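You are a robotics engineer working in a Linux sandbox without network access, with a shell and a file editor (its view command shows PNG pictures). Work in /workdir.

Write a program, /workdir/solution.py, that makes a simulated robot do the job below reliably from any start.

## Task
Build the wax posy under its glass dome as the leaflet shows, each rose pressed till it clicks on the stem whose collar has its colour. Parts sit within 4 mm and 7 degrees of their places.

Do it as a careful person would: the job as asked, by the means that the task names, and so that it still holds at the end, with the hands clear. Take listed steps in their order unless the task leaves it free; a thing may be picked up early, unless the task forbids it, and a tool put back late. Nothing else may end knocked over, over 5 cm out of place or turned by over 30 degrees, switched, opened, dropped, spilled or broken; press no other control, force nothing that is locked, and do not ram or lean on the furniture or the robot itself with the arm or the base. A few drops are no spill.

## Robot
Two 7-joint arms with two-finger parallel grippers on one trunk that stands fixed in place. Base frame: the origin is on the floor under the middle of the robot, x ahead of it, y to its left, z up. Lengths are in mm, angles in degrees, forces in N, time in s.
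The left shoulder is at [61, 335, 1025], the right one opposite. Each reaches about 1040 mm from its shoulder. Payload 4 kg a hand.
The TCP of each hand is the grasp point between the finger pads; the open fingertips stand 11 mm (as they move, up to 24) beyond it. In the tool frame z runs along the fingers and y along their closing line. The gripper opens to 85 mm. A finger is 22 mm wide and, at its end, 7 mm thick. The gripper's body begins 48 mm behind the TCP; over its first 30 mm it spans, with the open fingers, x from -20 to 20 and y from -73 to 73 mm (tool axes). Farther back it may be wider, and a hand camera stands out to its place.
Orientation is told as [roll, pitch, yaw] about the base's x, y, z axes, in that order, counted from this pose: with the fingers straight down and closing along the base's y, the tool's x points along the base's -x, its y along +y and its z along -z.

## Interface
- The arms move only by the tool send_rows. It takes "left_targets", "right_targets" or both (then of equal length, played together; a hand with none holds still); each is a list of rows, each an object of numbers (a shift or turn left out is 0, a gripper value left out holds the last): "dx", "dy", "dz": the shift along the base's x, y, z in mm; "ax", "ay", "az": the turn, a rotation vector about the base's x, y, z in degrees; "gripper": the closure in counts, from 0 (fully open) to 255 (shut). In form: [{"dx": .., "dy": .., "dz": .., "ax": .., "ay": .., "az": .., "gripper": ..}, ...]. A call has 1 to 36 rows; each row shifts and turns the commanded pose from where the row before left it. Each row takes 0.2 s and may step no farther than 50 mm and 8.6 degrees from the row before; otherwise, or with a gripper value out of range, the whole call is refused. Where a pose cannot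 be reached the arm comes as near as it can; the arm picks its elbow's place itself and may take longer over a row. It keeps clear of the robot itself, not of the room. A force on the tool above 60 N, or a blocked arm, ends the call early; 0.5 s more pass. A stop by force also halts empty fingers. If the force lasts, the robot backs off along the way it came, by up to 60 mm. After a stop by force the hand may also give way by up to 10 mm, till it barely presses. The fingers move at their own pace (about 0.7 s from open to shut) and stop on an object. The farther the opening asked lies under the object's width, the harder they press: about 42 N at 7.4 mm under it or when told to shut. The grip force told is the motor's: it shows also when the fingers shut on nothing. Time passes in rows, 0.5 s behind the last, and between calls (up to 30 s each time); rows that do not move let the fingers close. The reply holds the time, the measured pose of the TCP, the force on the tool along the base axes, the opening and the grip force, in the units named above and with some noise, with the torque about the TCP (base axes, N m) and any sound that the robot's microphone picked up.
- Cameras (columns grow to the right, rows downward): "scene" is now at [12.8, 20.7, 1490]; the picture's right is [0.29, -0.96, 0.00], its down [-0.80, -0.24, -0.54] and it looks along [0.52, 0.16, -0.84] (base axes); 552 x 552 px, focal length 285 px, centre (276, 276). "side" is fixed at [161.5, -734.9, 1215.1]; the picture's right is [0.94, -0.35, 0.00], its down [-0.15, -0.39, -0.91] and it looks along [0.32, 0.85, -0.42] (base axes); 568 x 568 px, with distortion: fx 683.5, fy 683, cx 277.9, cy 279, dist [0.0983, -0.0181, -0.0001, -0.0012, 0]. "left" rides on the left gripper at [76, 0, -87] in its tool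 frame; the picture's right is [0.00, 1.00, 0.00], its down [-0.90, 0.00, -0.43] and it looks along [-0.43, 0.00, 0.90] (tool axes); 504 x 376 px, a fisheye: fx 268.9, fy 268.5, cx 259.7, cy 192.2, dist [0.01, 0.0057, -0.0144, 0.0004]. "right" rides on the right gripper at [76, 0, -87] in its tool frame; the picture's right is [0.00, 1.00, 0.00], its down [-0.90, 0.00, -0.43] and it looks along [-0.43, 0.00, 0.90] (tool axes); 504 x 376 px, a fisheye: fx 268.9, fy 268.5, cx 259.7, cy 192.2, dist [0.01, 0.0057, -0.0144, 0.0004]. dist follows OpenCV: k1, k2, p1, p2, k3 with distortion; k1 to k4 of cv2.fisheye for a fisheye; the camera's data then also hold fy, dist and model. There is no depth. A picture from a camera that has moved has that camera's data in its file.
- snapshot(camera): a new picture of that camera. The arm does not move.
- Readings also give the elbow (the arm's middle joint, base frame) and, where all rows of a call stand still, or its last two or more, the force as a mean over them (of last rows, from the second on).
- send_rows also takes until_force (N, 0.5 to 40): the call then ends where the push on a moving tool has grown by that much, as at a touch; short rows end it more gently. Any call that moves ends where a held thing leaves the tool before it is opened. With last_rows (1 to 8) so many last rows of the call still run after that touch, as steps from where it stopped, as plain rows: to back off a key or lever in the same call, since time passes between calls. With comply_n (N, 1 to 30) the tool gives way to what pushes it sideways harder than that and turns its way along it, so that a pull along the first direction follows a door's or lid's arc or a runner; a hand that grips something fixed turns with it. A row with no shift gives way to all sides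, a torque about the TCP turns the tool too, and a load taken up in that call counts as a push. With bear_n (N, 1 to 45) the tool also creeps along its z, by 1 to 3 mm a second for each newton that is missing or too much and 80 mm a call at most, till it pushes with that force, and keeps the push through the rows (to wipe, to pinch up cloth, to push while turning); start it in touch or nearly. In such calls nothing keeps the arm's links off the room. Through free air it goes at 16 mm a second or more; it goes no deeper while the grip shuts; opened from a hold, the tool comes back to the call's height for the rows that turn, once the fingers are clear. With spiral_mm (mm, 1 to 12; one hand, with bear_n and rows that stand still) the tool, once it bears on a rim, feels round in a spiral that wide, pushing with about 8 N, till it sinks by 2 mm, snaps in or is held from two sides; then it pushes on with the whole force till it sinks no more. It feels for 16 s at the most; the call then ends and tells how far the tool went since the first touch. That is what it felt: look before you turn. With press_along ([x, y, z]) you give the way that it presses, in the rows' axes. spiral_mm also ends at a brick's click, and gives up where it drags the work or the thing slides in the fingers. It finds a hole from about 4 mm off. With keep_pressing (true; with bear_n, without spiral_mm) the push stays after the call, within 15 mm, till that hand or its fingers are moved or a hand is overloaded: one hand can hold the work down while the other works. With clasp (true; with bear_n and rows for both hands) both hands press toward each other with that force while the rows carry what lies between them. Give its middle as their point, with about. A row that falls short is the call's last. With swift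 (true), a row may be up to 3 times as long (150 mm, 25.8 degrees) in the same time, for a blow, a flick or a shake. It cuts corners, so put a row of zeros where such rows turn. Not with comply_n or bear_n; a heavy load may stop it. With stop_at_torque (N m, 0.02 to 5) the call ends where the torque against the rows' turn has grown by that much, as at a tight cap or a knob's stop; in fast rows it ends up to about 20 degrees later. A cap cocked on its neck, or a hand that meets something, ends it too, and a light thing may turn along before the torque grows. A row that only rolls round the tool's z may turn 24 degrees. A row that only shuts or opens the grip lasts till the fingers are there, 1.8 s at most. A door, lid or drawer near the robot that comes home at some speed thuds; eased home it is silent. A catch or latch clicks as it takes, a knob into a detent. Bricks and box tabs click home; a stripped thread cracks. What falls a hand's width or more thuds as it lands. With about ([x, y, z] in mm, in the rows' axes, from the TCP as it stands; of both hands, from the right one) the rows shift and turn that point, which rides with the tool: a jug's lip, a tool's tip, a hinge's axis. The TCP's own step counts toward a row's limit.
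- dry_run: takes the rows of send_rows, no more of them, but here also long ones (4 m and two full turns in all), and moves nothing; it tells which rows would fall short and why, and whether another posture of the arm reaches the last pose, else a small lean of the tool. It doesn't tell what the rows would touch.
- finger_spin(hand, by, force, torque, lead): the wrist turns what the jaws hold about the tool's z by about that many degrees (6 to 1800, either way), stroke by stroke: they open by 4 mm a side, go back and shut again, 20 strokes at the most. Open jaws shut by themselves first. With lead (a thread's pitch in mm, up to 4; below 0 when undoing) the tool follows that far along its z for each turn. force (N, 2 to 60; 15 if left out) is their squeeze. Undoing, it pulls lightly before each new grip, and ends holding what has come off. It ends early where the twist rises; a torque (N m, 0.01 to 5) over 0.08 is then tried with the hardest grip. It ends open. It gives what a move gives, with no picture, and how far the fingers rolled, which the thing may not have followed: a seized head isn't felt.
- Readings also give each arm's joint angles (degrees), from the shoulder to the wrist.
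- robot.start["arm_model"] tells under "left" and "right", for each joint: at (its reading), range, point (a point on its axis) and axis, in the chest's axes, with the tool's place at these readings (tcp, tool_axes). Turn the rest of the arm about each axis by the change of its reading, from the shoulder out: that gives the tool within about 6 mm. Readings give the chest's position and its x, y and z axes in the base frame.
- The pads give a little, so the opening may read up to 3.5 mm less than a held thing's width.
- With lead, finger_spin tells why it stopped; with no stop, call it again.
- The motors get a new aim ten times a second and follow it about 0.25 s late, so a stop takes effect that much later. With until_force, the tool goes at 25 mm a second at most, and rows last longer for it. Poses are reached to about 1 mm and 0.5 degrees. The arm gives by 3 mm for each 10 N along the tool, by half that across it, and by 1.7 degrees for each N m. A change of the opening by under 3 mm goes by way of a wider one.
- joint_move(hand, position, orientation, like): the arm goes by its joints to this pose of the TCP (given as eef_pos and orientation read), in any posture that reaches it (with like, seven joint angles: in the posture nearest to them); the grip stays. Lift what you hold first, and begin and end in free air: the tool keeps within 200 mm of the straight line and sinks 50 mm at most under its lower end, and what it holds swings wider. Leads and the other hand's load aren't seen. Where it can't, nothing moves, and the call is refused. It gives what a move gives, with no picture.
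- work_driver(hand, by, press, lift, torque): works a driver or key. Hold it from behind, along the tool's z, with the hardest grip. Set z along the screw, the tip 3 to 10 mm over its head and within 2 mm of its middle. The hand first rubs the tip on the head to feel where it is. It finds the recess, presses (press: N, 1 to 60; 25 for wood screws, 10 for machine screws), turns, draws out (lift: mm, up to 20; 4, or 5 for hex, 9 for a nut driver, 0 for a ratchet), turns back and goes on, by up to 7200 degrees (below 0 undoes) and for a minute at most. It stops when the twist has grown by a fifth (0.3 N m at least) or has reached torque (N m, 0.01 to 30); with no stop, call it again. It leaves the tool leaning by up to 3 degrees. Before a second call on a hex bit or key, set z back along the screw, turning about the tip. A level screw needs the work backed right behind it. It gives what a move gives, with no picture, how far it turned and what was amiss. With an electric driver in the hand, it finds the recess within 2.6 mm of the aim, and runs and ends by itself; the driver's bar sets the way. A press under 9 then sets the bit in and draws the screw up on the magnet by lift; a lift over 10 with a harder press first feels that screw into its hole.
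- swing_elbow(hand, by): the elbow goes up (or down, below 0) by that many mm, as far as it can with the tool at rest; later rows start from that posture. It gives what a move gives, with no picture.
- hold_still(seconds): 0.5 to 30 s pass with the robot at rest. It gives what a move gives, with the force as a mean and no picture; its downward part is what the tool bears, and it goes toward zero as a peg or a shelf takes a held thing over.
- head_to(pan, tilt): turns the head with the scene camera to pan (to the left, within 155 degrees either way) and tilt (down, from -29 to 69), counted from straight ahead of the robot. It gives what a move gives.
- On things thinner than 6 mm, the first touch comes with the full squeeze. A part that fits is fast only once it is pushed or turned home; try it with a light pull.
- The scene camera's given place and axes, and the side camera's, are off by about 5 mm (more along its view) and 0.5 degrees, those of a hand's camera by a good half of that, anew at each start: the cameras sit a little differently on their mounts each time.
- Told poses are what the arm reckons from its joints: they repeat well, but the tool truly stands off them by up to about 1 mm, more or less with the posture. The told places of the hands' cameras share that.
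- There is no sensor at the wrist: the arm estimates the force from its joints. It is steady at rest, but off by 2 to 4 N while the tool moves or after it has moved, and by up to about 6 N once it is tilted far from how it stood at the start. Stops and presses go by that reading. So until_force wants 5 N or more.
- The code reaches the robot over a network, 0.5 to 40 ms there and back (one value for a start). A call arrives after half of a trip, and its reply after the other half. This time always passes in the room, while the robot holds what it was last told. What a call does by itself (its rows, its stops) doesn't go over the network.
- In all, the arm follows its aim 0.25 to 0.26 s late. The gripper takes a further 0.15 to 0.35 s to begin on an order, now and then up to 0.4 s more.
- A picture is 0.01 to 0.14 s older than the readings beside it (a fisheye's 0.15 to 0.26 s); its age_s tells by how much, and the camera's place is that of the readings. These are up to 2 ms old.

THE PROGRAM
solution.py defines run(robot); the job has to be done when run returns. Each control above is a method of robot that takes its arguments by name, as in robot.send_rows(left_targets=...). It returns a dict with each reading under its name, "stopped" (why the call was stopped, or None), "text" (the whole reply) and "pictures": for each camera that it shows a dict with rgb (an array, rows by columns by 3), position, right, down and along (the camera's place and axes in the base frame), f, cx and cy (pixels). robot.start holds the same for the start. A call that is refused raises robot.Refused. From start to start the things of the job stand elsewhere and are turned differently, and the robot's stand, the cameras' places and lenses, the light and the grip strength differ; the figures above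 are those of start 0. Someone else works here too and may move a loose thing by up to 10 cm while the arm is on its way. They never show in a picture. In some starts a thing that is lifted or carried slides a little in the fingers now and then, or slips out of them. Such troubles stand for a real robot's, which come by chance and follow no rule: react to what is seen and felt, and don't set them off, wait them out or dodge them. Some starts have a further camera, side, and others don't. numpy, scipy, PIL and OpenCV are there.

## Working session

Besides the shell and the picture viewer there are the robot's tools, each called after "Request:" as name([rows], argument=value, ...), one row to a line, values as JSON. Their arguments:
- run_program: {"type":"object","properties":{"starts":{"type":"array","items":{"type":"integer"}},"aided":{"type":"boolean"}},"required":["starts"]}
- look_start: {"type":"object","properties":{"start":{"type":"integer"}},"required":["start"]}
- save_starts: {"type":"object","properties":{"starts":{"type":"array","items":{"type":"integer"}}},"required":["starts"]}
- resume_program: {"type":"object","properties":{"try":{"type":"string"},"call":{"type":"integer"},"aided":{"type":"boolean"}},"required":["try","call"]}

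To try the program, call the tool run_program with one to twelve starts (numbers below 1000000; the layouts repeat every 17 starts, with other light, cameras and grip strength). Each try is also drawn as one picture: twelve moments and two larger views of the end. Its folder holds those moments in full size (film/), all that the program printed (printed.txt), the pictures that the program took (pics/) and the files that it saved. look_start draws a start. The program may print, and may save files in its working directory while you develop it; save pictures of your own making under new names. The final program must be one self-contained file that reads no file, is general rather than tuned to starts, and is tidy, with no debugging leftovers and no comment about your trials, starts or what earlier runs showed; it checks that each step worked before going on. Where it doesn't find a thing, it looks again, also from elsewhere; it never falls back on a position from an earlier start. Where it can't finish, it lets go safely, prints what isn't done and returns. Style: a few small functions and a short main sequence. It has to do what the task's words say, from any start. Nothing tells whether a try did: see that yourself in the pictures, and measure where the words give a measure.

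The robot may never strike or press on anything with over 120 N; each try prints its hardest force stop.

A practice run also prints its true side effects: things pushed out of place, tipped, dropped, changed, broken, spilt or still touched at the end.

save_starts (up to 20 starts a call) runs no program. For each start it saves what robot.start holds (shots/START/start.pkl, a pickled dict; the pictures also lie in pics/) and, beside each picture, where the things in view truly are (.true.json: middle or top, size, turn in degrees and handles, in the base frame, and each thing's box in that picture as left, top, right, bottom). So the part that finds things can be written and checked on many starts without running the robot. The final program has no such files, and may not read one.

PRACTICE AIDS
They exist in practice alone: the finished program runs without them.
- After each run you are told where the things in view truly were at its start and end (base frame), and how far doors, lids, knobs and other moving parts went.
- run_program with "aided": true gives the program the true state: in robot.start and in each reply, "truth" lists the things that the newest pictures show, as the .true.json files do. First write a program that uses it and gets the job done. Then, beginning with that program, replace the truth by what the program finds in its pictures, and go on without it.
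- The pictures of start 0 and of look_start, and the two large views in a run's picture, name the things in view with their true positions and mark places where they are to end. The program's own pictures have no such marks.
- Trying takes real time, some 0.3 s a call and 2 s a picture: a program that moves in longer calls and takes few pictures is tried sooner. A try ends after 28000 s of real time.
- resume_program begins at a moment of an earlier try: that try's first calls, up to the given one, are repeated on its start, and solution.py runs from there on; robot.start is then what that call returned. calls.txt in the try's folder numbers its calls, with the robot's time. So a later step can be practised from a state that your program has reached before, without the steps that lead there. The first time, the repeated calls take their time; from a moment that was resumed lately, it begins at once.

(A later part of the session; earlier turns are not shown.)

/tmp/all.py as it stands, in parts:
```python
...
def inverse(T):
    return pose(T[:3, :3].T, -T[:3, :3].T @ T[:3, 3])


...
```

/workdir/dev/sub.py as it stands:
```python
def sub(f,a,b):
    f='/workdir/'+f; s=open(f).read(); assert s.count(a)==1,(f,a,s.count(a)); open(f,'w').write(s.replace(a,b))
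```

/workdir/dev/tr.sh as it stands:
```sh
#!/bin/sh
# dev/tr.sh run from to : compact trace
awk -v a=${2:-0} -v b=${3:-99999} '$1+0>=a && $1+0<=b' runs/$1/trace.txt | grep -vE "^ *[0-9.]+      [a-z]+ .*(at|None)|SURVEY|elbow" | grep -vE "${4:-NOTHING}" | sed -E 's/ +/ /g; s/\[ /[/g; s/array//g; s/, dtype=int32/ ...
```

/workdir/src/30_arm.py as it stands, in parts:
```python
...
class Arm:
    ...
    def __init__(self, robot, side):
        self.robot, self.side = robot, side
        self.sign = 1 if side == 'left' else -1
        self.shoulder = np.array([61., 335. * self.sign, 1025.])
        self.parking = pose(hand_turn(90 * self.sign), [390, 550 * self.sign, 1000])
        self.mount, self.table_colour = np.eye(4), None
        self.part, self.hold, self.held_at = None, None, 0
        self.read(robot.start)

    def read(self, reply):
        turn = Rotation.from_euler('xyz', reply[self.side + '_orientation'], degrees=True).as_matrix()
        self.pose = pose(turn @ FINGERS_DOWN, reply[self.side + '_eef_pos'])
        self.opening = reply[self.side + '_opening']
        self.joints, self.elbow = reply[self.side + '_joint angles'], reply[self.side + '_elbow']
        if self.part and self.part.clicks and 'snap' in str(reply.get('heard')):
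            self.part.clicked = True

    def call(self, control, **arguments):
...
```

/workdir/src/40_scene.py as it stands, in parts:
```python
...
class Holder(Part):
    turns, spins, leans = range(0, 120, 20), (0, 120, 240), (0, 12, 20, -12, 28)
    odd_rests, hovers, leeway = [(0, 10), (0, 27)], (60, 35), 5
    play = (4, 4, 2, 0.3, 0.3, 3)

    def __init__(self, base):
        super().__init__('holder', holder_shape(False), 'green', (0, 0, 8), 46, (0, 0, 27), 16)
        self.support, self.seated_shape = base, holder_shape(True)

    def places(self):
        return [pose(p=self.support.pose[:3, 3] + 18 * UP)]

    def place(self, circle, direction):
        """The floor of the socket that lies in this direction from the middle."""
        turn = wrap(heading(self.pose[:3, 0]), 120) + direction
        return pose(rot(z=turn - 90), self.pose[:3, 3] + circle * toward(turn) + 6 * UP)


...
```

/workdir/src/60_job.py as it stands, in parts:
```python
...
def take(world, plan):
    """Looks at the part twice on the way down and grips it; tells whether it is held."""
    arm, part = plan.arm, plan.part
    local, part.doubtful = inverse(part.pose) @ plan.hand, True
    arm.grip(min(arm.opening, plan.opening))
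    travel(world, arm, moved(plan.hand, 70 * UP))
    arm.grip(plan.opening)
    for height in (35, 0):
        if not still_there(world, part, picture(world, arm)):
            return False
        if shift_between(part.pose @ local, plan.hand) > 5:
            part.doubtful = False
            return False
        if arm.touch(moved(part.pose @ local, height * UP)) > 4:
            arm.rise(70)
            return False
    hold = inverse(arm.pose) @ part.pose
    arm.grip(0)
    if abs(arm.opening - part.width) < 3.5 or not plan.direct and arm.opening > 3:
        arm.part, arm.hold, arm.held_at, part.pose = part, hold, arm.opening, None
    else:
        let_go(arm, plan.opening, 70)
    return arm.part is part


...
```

```bash
cd /workdir; W=190 dev/tr.sh 027_start864684 690 760 'look|SURVEY|elbow' | cut -c1-190 | head -30; W=190 dev/tr.sh 027_start424377 100 150 'look|SURVEY|elbow|rose|stem|leaf|dome' | cut -c1-190 | head -30
```

```text
 696.4 INSPECT leaf score 0.93 at [339.6 91.1 744.1] tilt 73 yaw 153 ERR [-0.4 -0.9 1.1] tt 73 yaw 152.0 cpu 3
 707.7 PLAN 7 leaf left direct cost 5.1 [330.6 73.7 764.7 242.6 32.8 -17.1] open 36 lean 36 cpu 0.2
 718.6 still True score 0.96/0.93 moved [1.7 1.1 0. ] at [341.3 92.3 744.1] tilt 73 yaw 153 ERR [1.3 0.3 1.1] tt 73 yaw 152.0
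 721.5 still True score 0.94/0.93 moved [-0.2 -0.2 0. ] at [341.2 92.1 744.1] tilt 73 yaw 153 ERR [1.2 0.1 1.1] tt 73 yaw 152.0
 725.0 take True opening 22.9 F [2.1, 0.8, 9.9]
 737.6 refresh holder share 0.85 presence 0.81 moved [2.7 -0.9 0.4] at [452.1 -0.3 774.1] tilt 0 yaw 6 ERR [1.1 -0.3 0.1] tt 0 yaw 36.0
 737.6 hold share 0.94 moved [-1.1 -0.6 2. ] [2. 1.7 -0.7] at [469.5 34.7 876.9] tilt 3 yaw -30 ERR [0.5 0.7 0.9] tt 2 yaw -31.0
 740.0 refresh holder share 0.82 presence 0.80 moved [-0.2 0.2 0.3] at [451.9 -0. 774.4] tilt 0 yaw 6 ERR [0.9 -0. 0.4] tt 0 yaw 36.0
 746.8 feel left 0.2 of 11 xy [0.4 -0.1] steps [3.2 2.6 2.4 2.3 2.6 1.4] Fz [4 3 5]
 749.8 refresh leaf share 0.68 presence 1.00 moved [0.3 0.3 -0.4] at [468.1 36.7 787.6] tilt 4 yaw -24 ERR [1.1 0.7 0.6] tt 4 yaw -24.0
 749.8 PLAN 8 leaf left ROUGH cost 5.8 [505.1 -123.1 771.5 -1.6 -12.1 -14.8] open 35 lean 68 cpu 6.0
 111.9 PLAN 1 holder left direct cost 4.1 [332.4 319.1 786. 190.7 -2.2 11.8] open 29 lean 12 cpu 0.4
 119.8 still True score 0.98/1.00 moved [-0.8 0.4 -0. ] at [327.9 318.8 756.9] tilt 0 yaw 26 ERR [-1.1 0.8 0.9] tt 0 yaw 56.0
 122.8 still True score 1.00/1.00 moved [-0.2 -0.1 -0. ] at [327.6 318.7 756.9] tilt 0 yaw 25 ERR [-1.4 0.7 0.9] tt 0 yaw 56.0
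 125.9 take True opening 15.6 F [0.9, -0.2, 0.3]
 134.9 refresh base share 0.65 presence 0.47 moved [0. 0.8 0.2] at [449.3 51.6 754.6] tilt 0 ERR [-0.7 1.6 1.6] tt 0 yaw -90.0
 134.9 hold share 0.87 moved [-0.3 -1. 0.5] [-0.1 -0.2 2.2] at [448.7 51.8 834.4] tilt 1 yaw -2 ERR [-1.3 1.8 0.4] tt 1 yaw 28.0
 137.4 refresh base share 0.75 presence 0.31 moved [-0.2 -0.3 0.2] at [449.2 51.3 754.9] tilt 0 ERR [-0.8 1.3 1.9] tt 0 yaw -90.0
 143.1 feel left -0.5 of 9 xy [-0.4 -0.5] steps [2.9 2.5 2.3 2.6 2.6] Fz [0 0 0]
 146.0 refresh holder share 0.97 presence 0.84 moved [-0.4 -0.7 -1.2] at [448.8 50.6 774.2] tilt 0 yaw -3 ERR [-1.2 1.6 0.2] tt 0 yaw 27.0
```

```bash
cd /workdir; cat > /tmp/e.py <<'P'
exec(open('/workdir/dev/sub.py').read())
sub('src/30_arm.py','''        self.part, self.hold, self.held_at = None, None, 0
''','''        self.errand = None                                  # the part that it last went for
        self.part, self.hold, self.held_at = None, None, 0  # the part that it holds, its pose there and the opening
''')
sub('src/30_arm.py','''        if self.part and self.part.clicks and 'snap' in str(reply.get('heard')):
            self.part.clicked = True
''','''        if self.errand and self.errand.clicks and 'snap' in str(reply.get('heard')):
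            self.errand.clicked = True
''')
sub('src/60_job.py','''    """Looks at the part twice on the way down and grips it; tells whether it is held."""
    arm, part = plan.arm, plan.part
    local, part.doubtful = inverse(part.pose) @ plan.hand, True
''','''    """Looks at the part twice on the way down and grips it; tells whether it is held. A rose that clicks is left."""
    arm, part = plan.arm, plan.part
    local, arm.errand, part.doubtful = inverse(part.pose) @ plan.hand, part, True
''')
sub('src/60_job.py','''    if abs(arm.opening - part.width) < 3.5 or not plan.direct and arm.opening > 3:
''','''    gripped = abs(arm.opening - part.width) < 3.5 or not plan.direct and arm.opening > 3
    if gripped and not part.clicked:
''')
sub('src/40_scene.py','(60, 35), 5','(60, 35), 4')
P
python3 /tmp/e.py; sh dev/build.sh; cat runs/027_start414377/calls.txt | sed -n '1,3p'; grep -n "81[0-9]\.[0-9] " runs/027_start414377/calls.txt | head -3
```

```text
1677 solution.py
1 1.3 s send_rows
2 4.9 s send_rows
3 6.6 s send_rows
697:697 810.9 s send_rows
698:698 811.6 s send_rows
699:699 812.3 s send_rows
```

```bash
cd /workdir; ls; awk 'length>120' src/*.py | head; wc -l src/*.py; cat dev/build.sh; grep -n "MAX_MISHAPS, MAX_T" dev/hook.py; ls runs | tail -20
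```

```text
__pycache__
dev
pics
runs
shots
solution.py
src
start0
truth.txt
  109 src/10_geometry.py
   96 src/15_shapes.py
  211 src/20_vision.py
  140 src/30_arm.py
  269 src/40_scene.py
  103 src/45_map.py
  239 src/50_plan.py
  405 src/60_job.py
 1572 total
cd /workdir; cat src/*.py > solution.py; [ "$1" = final ] || cat dev/hook.py >> solution.py; python3 -m py_compile solution.py && wc -l solution.py
5:MAX_MISHAPS, MAX_T, STOP_AT, P_DROP = 6, 2600, None, 0.15
026_start694144
026_start726605
026_start769408
026_start824490
026_start826593
026_start886095
026_start936422
026_start937709
027_start126294
027_start174913
027_start274878
027_start277641
027_start414377
027_start424377
027_start518937
027_start522753
027_start57952
027_start723212
027_start864684
027_start967712
```

```bash
cd /workdir; cat src/30_arm.py
```

```text
# ---------------------------------------------------------------- arms

UPPER_ARM, LOWER_ARM, WRIST_TO_TCP = 421, 314, 310


class Mishap(Exception):
    """A step did not go as planned."""


class Arm:
    """One arm. A hand's course is [x, y, z, yaw, lean x, lean y], with the yaw unwrapped as the wrist turns."""

    def __init__(self, robot, side):
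        self.robot, self.side = robot, side
        self.sign = 1 if side == 'left' else -1
        self.shoulder = np.array([61., 335. * self.sign, 1025.])
        self.parking = pose(hand_turn(90 * self.sign), [390, 550 * self.sign, 1000])
        self.mount, self.table_colour = np.eye(4), None
        self.errand = None                                  # the part that it last went for
        self.part, self.hold, self.held_at = None, None, 0  # the part that it holds, its pose there and the opening
        self.read(robot.start)

    def read(self, reply):
        turn = Rotation.from_euler('xyz', reply[self.side + '_orientation'], degrees=True).as_matrix()
        self.pose = pose(turn @ FINGERS_DOWN, reply[self.side + '_eef_pos'])
        self.opening = reply[self.side + '_opening']
        self.joints, self.elbow = reply[self.side + '_joint angles'], reply[self.side + '_elbow']
        if self.errand and self.errand.clicks and 'snap' in str(reply.get('heard')):
            self.errand.clicked = True

    def call(self, control, **arguments):
        try:
            reply = control(**arguments)
        except self.robot.Refused as refusal:
            raise Mishap(f'a move was refused: {refusal}') from refusal
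        self.read(reply)
        return reply

    def holds(self):
        return self.part is not None and self.opening > max(2, self.held_at - 5)

    def span(self, T):
        """From the shoulder to the wrist."""
        return T[:3, 3] - WRIST_TO_TCP * T[:3, 2] - self.shoulder

    def top_elbow(self, T):
        """The highest place that the elbow can have with the hand at this pose."""
        way, length = unit(self.span(T)), np.linalg.norm(self.span(T))
        along = (UPPER_ARM ** 2 - LOWER_ARM ** 2 + length ** 2) / (2 * length)
        return self.shoulder + along * way + np.sqrt(max(0, UPPER_ARM ** 2 - along ** 2)) * unit(UP - way[2] * way)

    def strain(self, T):
        """How near a pose brings the arm to its limits, to flipping a joint or to the other arm; over 1 is too near."""
        span, upper_arm = self.span(T), self.top_elbow(T) - self.shoulder
        roll = self.course(T)[3] - heading(span) - 180 * self.sign
        least_bend = angle(span, T[:3, 2]) - angle(span, span - upper_arm)
        across = -min(self.sign * T[1, 3], self.sign * (self.shoulder + span)[1])
        other_shoulder = np.linalg.norm(span + [0, 2 * self.shoulder[1], 0])
        return max(abs(np.linalg.norm(span) - 488) / 215, abs(roll) / 165, angle(span - upper_arm, T[:3, 2]) / 116,
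                   1.2 - least_bend / 60, 1.2 - upper_arm[:2] @ unit(span[:2]) / 200,
                   across / 200 - 0.6, 2 - other_shoulder / 150)

    def course(self, T, near=None):
        lean = swing(UP, -T[:3, 2])
        yaw = heading((lean.T @ T[:3, :3] @ FINGERS_DOWN)[:, 0])
        near = heading(self.span(T)) + 180 * self.sign if near is None else near
        return np.r_[T[:3, 3], near + wrap(yaw - near), rotvec(lean)[:2]]

    def path(self, start, targets, step, turn, least=1):
        """Poses on straight lines through the targets, turning the way that the wrist allows."""
        roll = self.joints[6] / 2 if start is self.pose else 0
        here, poses = self.course(start, heading(self.span(start)) + (180 - roll) * self.sign), []
        for target in targets:
            there = self.course(target, here[3] if abs(wrap(self.course(target)[3] - here[3])) < 10 else None)
            count = int(np.ceil(max(least, *np.linalg.norm((there - here).reshape(2, 3), axis=1) / [step, turn])))
            poses += [pose(rot(*course[4:]) @ rot(z=course[3]) @ FINGERS_DOWN, course[:3])
                      for course in np.linspace(here, there, count + 1)[1:]]
            here = there
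        return poses

    def rows(self, poses):
        changes = [np.r_[b[:3, 3] - a[:3, 3], rotvec(b[:3, :3] @ a[:3, :3].T)]
                   for a, b in zip([self.pose] + poses, poses)]
        return [dict(zip(('dx', 'dy', 'dz', 'ax', 'ay', 'az'), map(float, change))) for change in changes]

    def reaches(self, targets):
        try:
            reply = self.robot.dry_run(**{self.side + '_targets': self.rows(self.path(self.pose, targets, 300, 40))})
        except self.robot.Refused:
            return False
        return 'every row is in reach' in reply['text']

    def send(self, rows):
        for i in range(0, len(rows), 36):
            reply = self.call(self.robot.send_rows, **{self.side + '_targets': rows[i:i + 36]})
            if reply['stopped']:
                raise Mishap(f'the {self.side} arm was stopped: {reply["stopped"]}')
            if self.part and not self.holds():
                raise Mishap(f'the {self.part.name} is no longer held')

    def touch(self, target):
        """Goes gently to a pose close by, unless something is in the way; returns how far it stays from it."""
        rows = self.rows(self.path(self.pose, [target], 15, 3))
        self.call(self.robot.send_rows, **{self.side + '_targets': rows[:36]}, until_force=12)
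        return shift_between(self.pose, target)

    def go(self, *targets, step=40):
        for target in targets:
            self.send(self.rows(self.path(self.pose, [target], step, step / 5)))
            if shift_between(self.pose, target) > 9 or turn_between(self.pose, target) > 4:
                raise Mishap(f'the {self.side} arm fell short')

    def grip(self, opening):
        self.send([{'gripper': float(np.clip(255 * (1 - opening / 85), 0, 255))}])

    def rise(self, height):
        self.send(self.rows(self.path(self.pose, [moved(self.pose, max(0, height) * UP)], 20, 5)))

    def unwind(self):
        """If the wrist or the shoulder has flipped over, goes by the joints to the parking place."""
        _, shoulder, upper_arm, _, forearm, wrist, _ = self.joints
        if min(shoulder + 5, wrist, 120 - abs(upper_arm), 140 - abs(forearm)) < 0:
            self.rise(1010 - self.pose[2, 3])
            try:
                self.call(self.robot.joint_move, hand=self.side, position=list(self.parking[:3, 3]),
                          orientation=[0, 0, 90 * self.sign], like=[-28, 14, 0, 101, 0, 65, 118])
            except Mishap:
                print(f'The {self.side} arm goes on in an awkward posture.')

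    def raise_elbow(self):
        sag = self.top_elbow(self.pose)[2] - self.elbow[2]
        if sag > 40:
            self.call(self.robot.swing_elbow, hand=self.side, by=float(sag))

    def look(self):
        """Takes a picture once the arm has come to rest."""
        self.send([{}] * 2)
        return View(self, self.robot.snapshot(camera=self.side)['pictures'][self.side])
```

```bash
cd /workdir; cat src/60_job.py
```

```text
# ---------------------------------------------------------------- looking round

# Where a hand stands, from a spot, to look at it closely.
ASLANT, OVERHEAD = ((-30, 65, 105), (-90, 0, 105), (-30, -65, 105)), ((50, -70, 115), (90, 0, 115), (50, 70, 115))


class World:
    """The arms, the map of the table and the parts, grouped into the leaflet's steps."""

    def __init__(self, robot):
        self.arms = [Arm(robot, 'left'), Arm(robot, 'right')]
        self.busy = self.table = self.lost_at = None
        self.confused = True
        self.base, leaves = Base(), []
        self.holder = holder = Holder(self.base)
        self.dome = Dome(self.base)
        leaves += [Leaf(holder, leaves) for _ in SLOTS]
        stems = [Stem(holder, colour) for colour in STEMS]
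        self.steps = [[holder], leaves, stems, *([rose] for rose in map(Rose, stems, STEMS)), [self.dome]]
        self.parts = [self.base] + sum(self.steps, [])


def travel(world, arm, goal):
    load = apply(arm.hold, arm.part.corners) if arm.part else NOTHING
    way, _ = Room(world, arm.part).route(arm, arm.pose, goal, arm.opening, load)
    arm.go(*way, step=25 if arm.part else 40)
    arm.raise_elbow()


def use(world, arm):
    """Clears the air over the table for this arm, or of both arms."""
    if world.busy:
        world.busy.unwind()
    if world.busy not in (None, arm):
        travel(world, world.busy, world.busy.parking)
    world.busy = arm


def picture(world, arm):
    """A picture in which the green of the seated holder and leaves is not taken for a loose part's."""
    view = arm.look()
    for part in world.parts:
        if part.done and isinstance(part, (Holder, Leaf)):
            view.discount(apply(part.pose, part.corners), part is world.holder)
    return view


def look_from(world, arm, spot, pitch=0, opening=85):
    """A picture from over the table, with the camera as nearly on the robot's side as the wrist allows."""
    use(world, arm)
    yaw = heading(arm.span(pose(hand_turn(0, pitch), spot))) + 25 * arm.sign
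    travel(world, arm, Room(world).spacious(arm, pose(hand_turn(yaw if yaw * arm.sign > 0 else 0, pitch), spot)))
    arm.grip(opening)
    return picture(world, arm)


def find_base(world):
    for arm in (*world.arms, None):
        use(world, arm)
    for y in (50, 250, -100):
        views = [look_from(world, world.arms[0], [350, y, 1050], -10)]
        grounds = (Ground(height, GRID[..., 2] + height) for height in range(640, 860, 20))
        found = best_first(match for ground in grounds
                           for match in recognise(world.base, views, ground, lambda at: at[:, 0] < 800, Base.rests))
        if found and found[0].score > world.base.least:
            world.base.pose, world.base.done = found[0].pose, True
            return
    raise Mishap('the base is nowhere to be seen')


def follow_base(world, views):
    """Measures the base by its rim; if it has been moved, so has all that stands on it."""
    before = world.base.pose
    shown, seen = from_above(views, 'walnut', before[2, 3] + 12)
    rim = cv2.filter2D(np.float32(shown / (seen + 0.5)), -1, np.float32(disc(70) - np.pad(disc(54), 8)))
    T = pose(p=GRID[np.unravel_index((rim * (distances(before[:3, 3]) < 150)).argmax(), rim.shape)] + before[2, 3] * UP)
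    for reach in (16, 8):
        T = fit(BASE_SHAPE, T, views, [9, 9, 9 * (not world.holder.done), 0, 0, 0], reach=reach)[0]
    if not world.holder.done or np.linalg.norm(T - before) > 4:
        for part in world.parts:
            if part.done:
                part.pose = moved(part.pose, (T - before)[:3, 3])


def sweep(world, back):
    """Pictures of the whole kit from both hands, with the fingers opened differently in each."""
    views = []
    for arm, offsets in zip(world.arms, ((325, 275, 155, 105), (25, -25, -125, -175, -275, -325))):
        for i, (offset, opening) in enumerate(zip(offsets, (85, 60, 40, 25, 10, 85))):
            steep = i % 4 in (0, 3)
            spot = world.base.pose[:3, 3] + [-back - 20 * steep, offset, 260]
            views.append(look_from(world, arm, spot, 0 if steep else -20, opening))
    return views


def all_rests(world, part):
    """Every way in which the part may lie, also in or on its seat."""
    seats = part.places()[:1] if part.support.done else []
    return part.rests + part.odd_rests + [(0, seat[2, 3] + up - world.table.height) for seat in seats for up in (0, 8)]


def find(world, part, views, rests, centre=UP, reach=np.inf):
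    """Notes where the views show the part near a centre, if that beats its best match; tells whether that is sure."""
    def vacant(spots):
        free = world.table.holds(spots)
        for other in world.parts:
            if other is not part and other.pose is not None and other.wax == part.wax and other.width >= part.width:
                free &= np.linalg.norm(spots - apply(other.pose, other.mark), axis=-1) > 20
        return free

    def allowed(spots):
        return vacant(spots) & (apart(spots, centre) < reach)

    for match in recognise(part, views, Room(world, part).ground, allowed, rests):
        mark = apply(match.pose, part.mark)
        merit = match.score - 0.05 * sum(apart(mark, spot) < 20 for spot in part.missed_at)
        if match.score > part.least and merit > part.merit and vacant(mark):
            part.score, part.merit, part.pose = match.score, merit, match.pose
            part.doubtful = not match.usual or merit < part.sure
    return part.merit >= part.sure


def inspect(world, part):
    """Looks for the part from close by: where it was last seen, where a hand lost something, and on the holder."""
    marks = [] if part.pose is None else [apply(part.pose, part.mark)]
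    for mark in (world.lost_at, world.base.pose[:3, 3] + 40 * UP):
        if mark is not None and all(apart(mark, other) > 50 for other in marks):
            marks.append(mark)
    for number, (offsets, mark) in enumerate(product((ASLANT, OVERHEAD), marks)):
        arm = min(world.arms, key=lambda arm: abs(arm.shoulder[1] - mark[1]) - 200 * (arm is world.busy))
        views = [look_from(world, arm, np.maximum(mark + offset, [290, -999, 0])) for offset in offsets]
        if number == 0:
            part.forget()
        if any(find(world, part, views, all_rests(world, part), mark, reach) for reach in (25, 150)):
            break
    part.doubtful = False
    part.done = part.pose is not None and part.support.done and part.is_seated() and part.clicked == part.clicks


def survey(world):
    """Finds every loose part, the widest first; looks again from other places while one is missing."""
    if not world.base.done:
        find_base(world)
    views = []
    for back in (50, 130, 10):
        loose = sorted((part for part in world.parts if not part.done), key=lambda part: -part.width)
        views += sweep(world, back)
        if world.table is None:
            for arm in world.arms:
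                calibrate(arm, [view for view in views if view.arm is arm])
        follow_base(world, views)
        world.table = Table(views, world.base.pose)
        for part in loose:
            part.forget()
        for part in loose:
            find(world, part, views, part.rests) or find(world, part, views, all_rests(world, part))
        world.table.add_strangers(world.parts)
        for part in loose:
            if part.pose is None and world.lost_at is not None:
                inspect(world, part)
        if all(part.pose is not None for part in loose):
            return


# ---------------------------------------------------------------- taking a part

def choose(world, parts):
    """The best way to take the first of these parts or its like, else another, else the dome if it is in the way."""
    first = [part for part in parts if part.name == parts[0].name]
    hops = max(len(part.laid_at) for part in first)
    tries = [(first, True, 10 + 4 * hops), (first, False, 12), (parts, True, 99), (parts, False, 99)]
    if world.dome.pose is not None and apart(world.dome.pose[:3, 3], parts[0].pose[:3, 3]) < 150:
        tries.append(([world.dome], False, 99))
    for group, direct, limit in tries:
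        ways = merge(*(plans(world, part, direct, limit) for part in group), key=lambda way: way[0].cost)
        for plan, waypoints in islice(ways, 25):
            use(world, plan.arm)
            if plan.arm.reaches(waypoints):
                return plan
    raise Mishap(f'there is no way to take the {parts[0].name}')


def still_there(world, part, view):
    """Measures the part once more, unless the hand hides it; tells whether it lies as it was thought to."""
    if view.sees(apply(part.pose, part.corners)).mean() < 0.5:
        return True
    score, T, _ = settle(part, part.pose, [view], Room(world, part).ground)
    if score > 0.55 * part.score:
        part.pose = T
    return part.pose is T


def take(world, plan):
    """Looks at the part twice on the way down and grips it; tells whether it is held. A rose that clicks is left."""
    arm, part = plan.arm, plan.part
    local, arm.errand, part.doubtful = inverse(part.pose) @ plan.hand, part, True
    arm.grip(min(arm.opening, plan.opening))
    travel(world, arm, moved(plan.hand, 70 * UP))
    arm.grip(plan.opening)
    for height in (35, 0):
        if not still_there(world, part, picture(world, arm)):
            return False
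        if shift_between(part.pose @ local, plan.hand) > 5:
            part.doubtful = False
            return False
        if arm.touch(moved(part.pose @ local, height * UP)) > 4:
            arm.rise(70)
            return False
    hold = inverse(arm.pose) @ part.pose
    arm.grip(0)
    gripped = abs(arm.opening - part.width) < 3.5 or not plan.direct and arm.opening > 3
    if gripped and not part.clicked:
        arm.part, arm.hold, arm.held_at, part.pose = part, hold, arm.opening, None
    else:
        let_go(arm, plan.opening, 70)
    return arm.part is part


def let_go(arm, opening, rise):
    arm.part = None
    arm.grip(opening)
    arm.rise(rise)


# ---------------------------------------------------------------- putting it in its seat

def measure_hold(arm, view):
    """Corrects how the part sits between the fingers, where it may have slid or turned."""
    part = arm.part
    pivot = pose(p=apply(arm.hold, part.grip))
    step = 260 / np.linalg.norm(part.corners - part.grip, axis=1).max()
    fits = []
    for n in range(-4, 5):
        guess = pivot @ pose(rot(y=n * step)) @ inverse(pivot) @ arm.hold
        T, share = fit(part.held_shape, guess, [view], part.slack, pivot, in_hand=True)
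        fits.append((share - 0.015 * abs(n), T))
    share, T = best_first(fits)[0]
    if share > 0.45:
        arm.hold = T


def has_slid(arm, view):
    """Whether the part has been pushed up between the fingers instead of going in."""
    part = arm.part
    grip = apply(arm.hold, part.grip)
    T, share = fit(part.seated_shape, arm.hold, [view], part.slack, pose(p=grip), in_hand=True)
    return share > 0.3 and np.linalg.norm(apply(T, part.grip) - grip) > 2


def aim(arm, number):
    """Measures the hold from high up, against the table, and the seat from close by; returns the seat."""
    part = arm.part
    for height in part.hovers:
        for _ in range(3):
            arm.go(moved(part.seats()[number] @ inverse(arm.hold), height * UP), step=20)
            view, before = arm.look(), arm.hold
            if not part.support.refresh([view]):
                raise Mishap(f'the {part.support.name} is not where it was')
            if height == part.hovers[0]:
                measure_hold(arm, view)
            if angle(before[:3, 2], arm.hold[:3, 2]) < 3:
                break
    return part.seats()[number]


def feel_down(arm, hand, past=-0.5, lag=1.7):
    """Lowers the hand in small steps until it is held up or the part clicks; returns how far over its goal it stays."""
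    level = arm.pose[2, 3]
    while hand[2, 3] - past < arm.pose[2, 3] < level + lag and not arm.part.clicked:
        arm.send([{'dz': -2.5}])
        level -= 2.5
    reached = arm.pose[2, 3]
    arm.send([{'dz': 0.8 * max(0, reached - level)}])
    return reached - hand[2, 3]


def click(arm, hand):
    """Presses a rose on. One that sits on its stem without a click is let settle and pressed again."""
    for again in (True, True, False):
        if not -1.5 < feel_down(arm, hand, 2.5, 6) < 3.5 or arm.part.clicked or not again:
            return arm.part.clicked
        arm.grip(arm.part.width + 9)
        arm.go(moved(hand, 2 * UP))
        arm.grip(0)


def insert(arm, hand):
    """Tells whether the part went home."""
    part = arm.part
    arm.go(moved(hand, (part.depth + 9) * UP), moved(hand, (part.depth + 3) * UP), step=20)
    if part.clicks:
        return click(arm, hand)
    return feel_down(arm, hand) < part.depth - 4.5 and not (isinstance(part, Stem) and has_slid(arm, arm.look()))


def put(world, arm):
    """Carries the held part to its seat, sets it in and checks that it stands there."""
    use(world, arm)
    part, room = arm.part, Room(world)
    for _, number, hand in seatings(room, arm, part, arm.hold, arm.pose)[:6]:
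        way, _ = room.route(arm, arm.pose, moved(hand, part.hovers[0] * UP), arm.opening, apply(arm.hold, part.corners))
        if arm.reaches(way + [hand]):
            break
    else:
        raise Mishap(f'the {part.name} cannot be brought to its seat')
    travel(world, arm, way[-1])
    for ahead, aside, twist in part.probes:
        hand = aim(arm, number) @ pose(rot(z=twist)) @ inverse(arm.hold)
        if insert(arm, moved(hand, rot(z=heading(hand[:3, 0])) @ [ahead, aside, 0])):
            break
        arm.rise(part.depth + 10)
    else:
        raise Mishap(f'the {part.name} does not go in')
    part.pose = part.seats()[number]
    let_go(arm, part.width + 9, 40)
    views = [arm.look()]
    part.done = part.refresh(views) and presence(part, part.pose, views) > 0.3 and part.is_seated()
    if not part.done:
        raise Mishap(f'the {part.name} is not in its seat')


def lay_down(world, arm):
    """Lays the held part on a free spot of the table or, if the arm reaches none, on whatever is below."""
    use(world, arm)
    part, room = arm.part, Room(world)
    for hand in islice(lay_downs(room, arm, part, arm.hold, arm.opening, arm.pose[:3, 3]), 30):
        way, strain = room.route(arm, arm.pose, moved(hand, 25 * UP), arm.opening, apply(arm.hold, part.corners))
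        if strain < 1.1 and arm.reaches(way + [hand]):
            travel(world, arm, way[-1])
            feel_down(arm, hand)
            break
    else:
        arm.touch(moved(arm.pose, (world.table.height - arm.pose[2, 3]) * UP))
    part.pose = arm.pose @ arm.hold
    part.laid_at.append(apply(part.pose, part.mark))
    let_go(arm, arm.opening + 12, 70)


# ---------------------------------------------------------------- the job

def free_hand(world):
    """Lays down what the busy hand holds, or else notes where it lost its part, and lifts the hand."""
    arm = world.busy
    if arm and arm.holds() and not arm.part.clicked:
        lay_down(world, arm)
    elif arm:
        world.lost_at = np.r_[arm.pose[:2, 3], world.table.height + 30] if arm.part else world.lost_at
        let_go(arm, arm.opening + 5, 40)


def install_one(world, parts):
    """Takes one of these parts and puts it in its seat or, if it cannot be held for that, on a better spot."""
    for part in parts:
        if part.pose is not None and (part.doubtful or part.is_seated()):
            inspect(world, part)
        if part.done:
            return
    found = [part for part in parts if part.pose is not None]
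    if not found:
        raise Mishap(f'the {parts[0].name} is not found')
    on_holder = [part for part in found if apart(apply(part.pose, part.mark), world.base.pose[:3, 3]) < 50]
    plan = choose(world, on_holder or found)
    part = plan.part
    if take(world, plan):
        return (put if plan.direct else lay_down)(world, plan.arm)
    part.failures.append(plan.hand)
    part.missed_at.append(apply(part.pose, part.mark))
    if len(part.failures) % 3 == 0:
        raise Mishap(f'the {part.name} was missed three times')


def install(world, parts):
    """Brings these parts to their seats, looking round again after each mishap; tells whether all are there."""
    for _ in range(12 * len(parts)):
        try:
            if world.confused:
                free_hand(world)
                survey(world)
            world.confused = False
            install_one(world, [part for part in parts if not part.done])
        except Mishap as mishap:
            print(f'Looking round again, as {mishap}.')
            world.confused = True
        if all(part.done for part in parts):
            return True
    return False


def withdraw(world):
    for _ in range(3):
        try:
            free_hand(world)
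            return use(world, None)
        except Mishap as mishap:
            print(f'The hands are not clear yet, as {mishap}.')


def run(robot):
    world = World(robot)
    for parts in world.steps:
        if not install(world, parts):
            break
    withdraw(world)
    missing = [part.name for part in world.parts[1:] if not part.done]
    print('Not done: ' + ', '.join(missing) if missing else 'The posy stands under its dome.')
```

Request:
run_program(starts=[414377], aided=true)

```text
start 414377: the program ran to its end; ended at 1177 s after 1025 calls; force stops 0; side effects: none; picture: runs/028_start414377/film.png
truly, at the start (base frame, mm): green stem holder middle [419.0, 199.0, 756.0], turned -180.0 degrees; short stem middle [560.0, -85.0, 771.0], turned -90.0 degrees; medium stem middle [560.0, -165.0, 777.0], turned -90.0 degrees; long stem middle [560.0, -125.0, 784.0], turned -90.0 degrees; tall stem middle [560.0, -205.0, 798.0], turned -90.0 degrees; wax leaf middle [611.0, -275.0, 743.0], turned -132.0 degrees; wax leaf middle [643.0, -228.0, 743.0], turned 21.0 degrees; wax leaf middle [431.0, 93.0, 743.0], turned -15.0 degrees; glass dome middle [570.0, 217.0, 831.0], turned 164.0 degrees; yellow wax rose middle [454.0, -274.0, 757.0], turned 13.0 degrees; red wax rose middle [459.0, -190.0, 767.0], turned 50.0 degrees; pink wax rose middle [418.0, -34.0, 757.0], turned -164.0 degrees; white wax rose middle [377.0, -159.0, 757.0], turned 8.0 degrees; walnut base middle [550.0, 50.0, 753.0], turned -90.0 degrees; rose rest middle [459.0, -172.0, 749.0], turned -98.0 degrees; stem rest middle [560.0, -145.0, 752.0], turned -90.0 degrees
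truly, at the end (base frame, mm): green stem holder middle [549.0, 50.0, 774.0], turned 150.0 degrees; short stem middle [535.0, 25.0, 785.0], turned -105.0 degrees; medium stem middle [535.0, 74.0, 792.0], turned 90.0 degrees; long stem middle [578.0, 50.0, 798.0], turned -106.0 degrees; tall stem middle [550.0, 50.0, 812.0], turned -89.0 degrees; wax leaf middle [569.0, 15.0, 787.0], turned -150.0 degrees; wax leaf middle [510.0, 49.0, 787.0], turned 90.0 degrees; wax leaf middle [569.0, 84.0, 787.0], turned -30.0 degrees; glass dome middle [549.0, 51.0, 849.0], turned 164.0 degrees; yellow wax rose middle [535.0, 25.0, 815.0], turned 154.0 degrees; red wax rose middle [535.0, 72.0, 828.0], turned -130.0 degrees; pink wax rose middle [578.0, 50.0, 841.0], turned -134.0 degrees; white wax rose middle [550.0, 50.0, 870.0], turned 83.0 degrees; red collar middle [430.0, 570.0, 747.0], turned -76.0 degrees; black centring cap middle [525.0, 545.0, 748.0], turned -99.0 degrees; brass wick pin middle [620.0, 567.0, 807.0], turned -90.0 degrees
Looking round again, as the leaf is no longer held.
Looking round again, as the white stem is no longer held.
Looking round again, as the yellow rose is no longer held.
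The posy stands under its dome.
t=1177
```

```bash
cd /workdir; sh dev/build.sh final; grep -n -i "truth\|hook\|P_DROP\|open(\|pickle\|imwrite\|\.save" solution.py; tail -12 solution.py; head -30 solution.py; md5sum solution.py; cp solution.py dev/solution_v1.py
```

```text
1572 solution.py
        except Mishap as mishap:
            print(f'The hands are not clear yet, as {mishap}.')


def run(robot):
    world = World(robot)
    for parts in world.steps:
        if not install(world, parts):
            break
    withdraw(world)
    missing = [part.name for part in world.parts[1:] if not part.done]
    print('Not done: ' + ', '.join(missing) if missing else 'The posy stands under its dome.')
"""Builds the wax posy: holder, leaves, stems, roses and dome, in the leaflet's order.

The hands' cameras map the table and find each part by fitting its shape to the pictures. A part is gripped so that it
can go straight to its seat, or else is first laid down where that is possible. Over the seat both the hold and the
seat are measured, the part is felt home, and a last picture checks it. After any mishap all is looked at anew.

Lengths are in mm, angles in degrees, poses are 4x4 matrices in the base frame.
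"""
from collections import namedtuple
from functools import cache, cached_property
from heapq import merge
from itertools import chain, islice, product
from operator import itemgetter

import cv2
import numpy as np
from scipy.spatial.transform import Rotation
from scipy.stats import siegelslopes

# ---------------------------------------------------------------- the kit, as the leaflet shows it

# For each colour: the stem's length and the heading of its socket seen from above (None is the middle one).
STEMS = {'yellow': (42, 240), 'red': (55, 120), 'pink': (68, 0), 'white': (97, None)}
SLOTS = (60, 180, 300)
SOCKET_CIRCLE, SLOT_CIRCLE = 29.1, 32.1
KIT_RADIUS = 470    # what lies farther from the base belongs to other work
WAX = {'yellow': 'yellow', 'red': 'rosy', 'pink': 'rosy', 'white': 'white'}

# ---------------------------------------------------------------- geometry

10c3086e61cf6d6d2c6f1f52c3fee1df  solution.py
```

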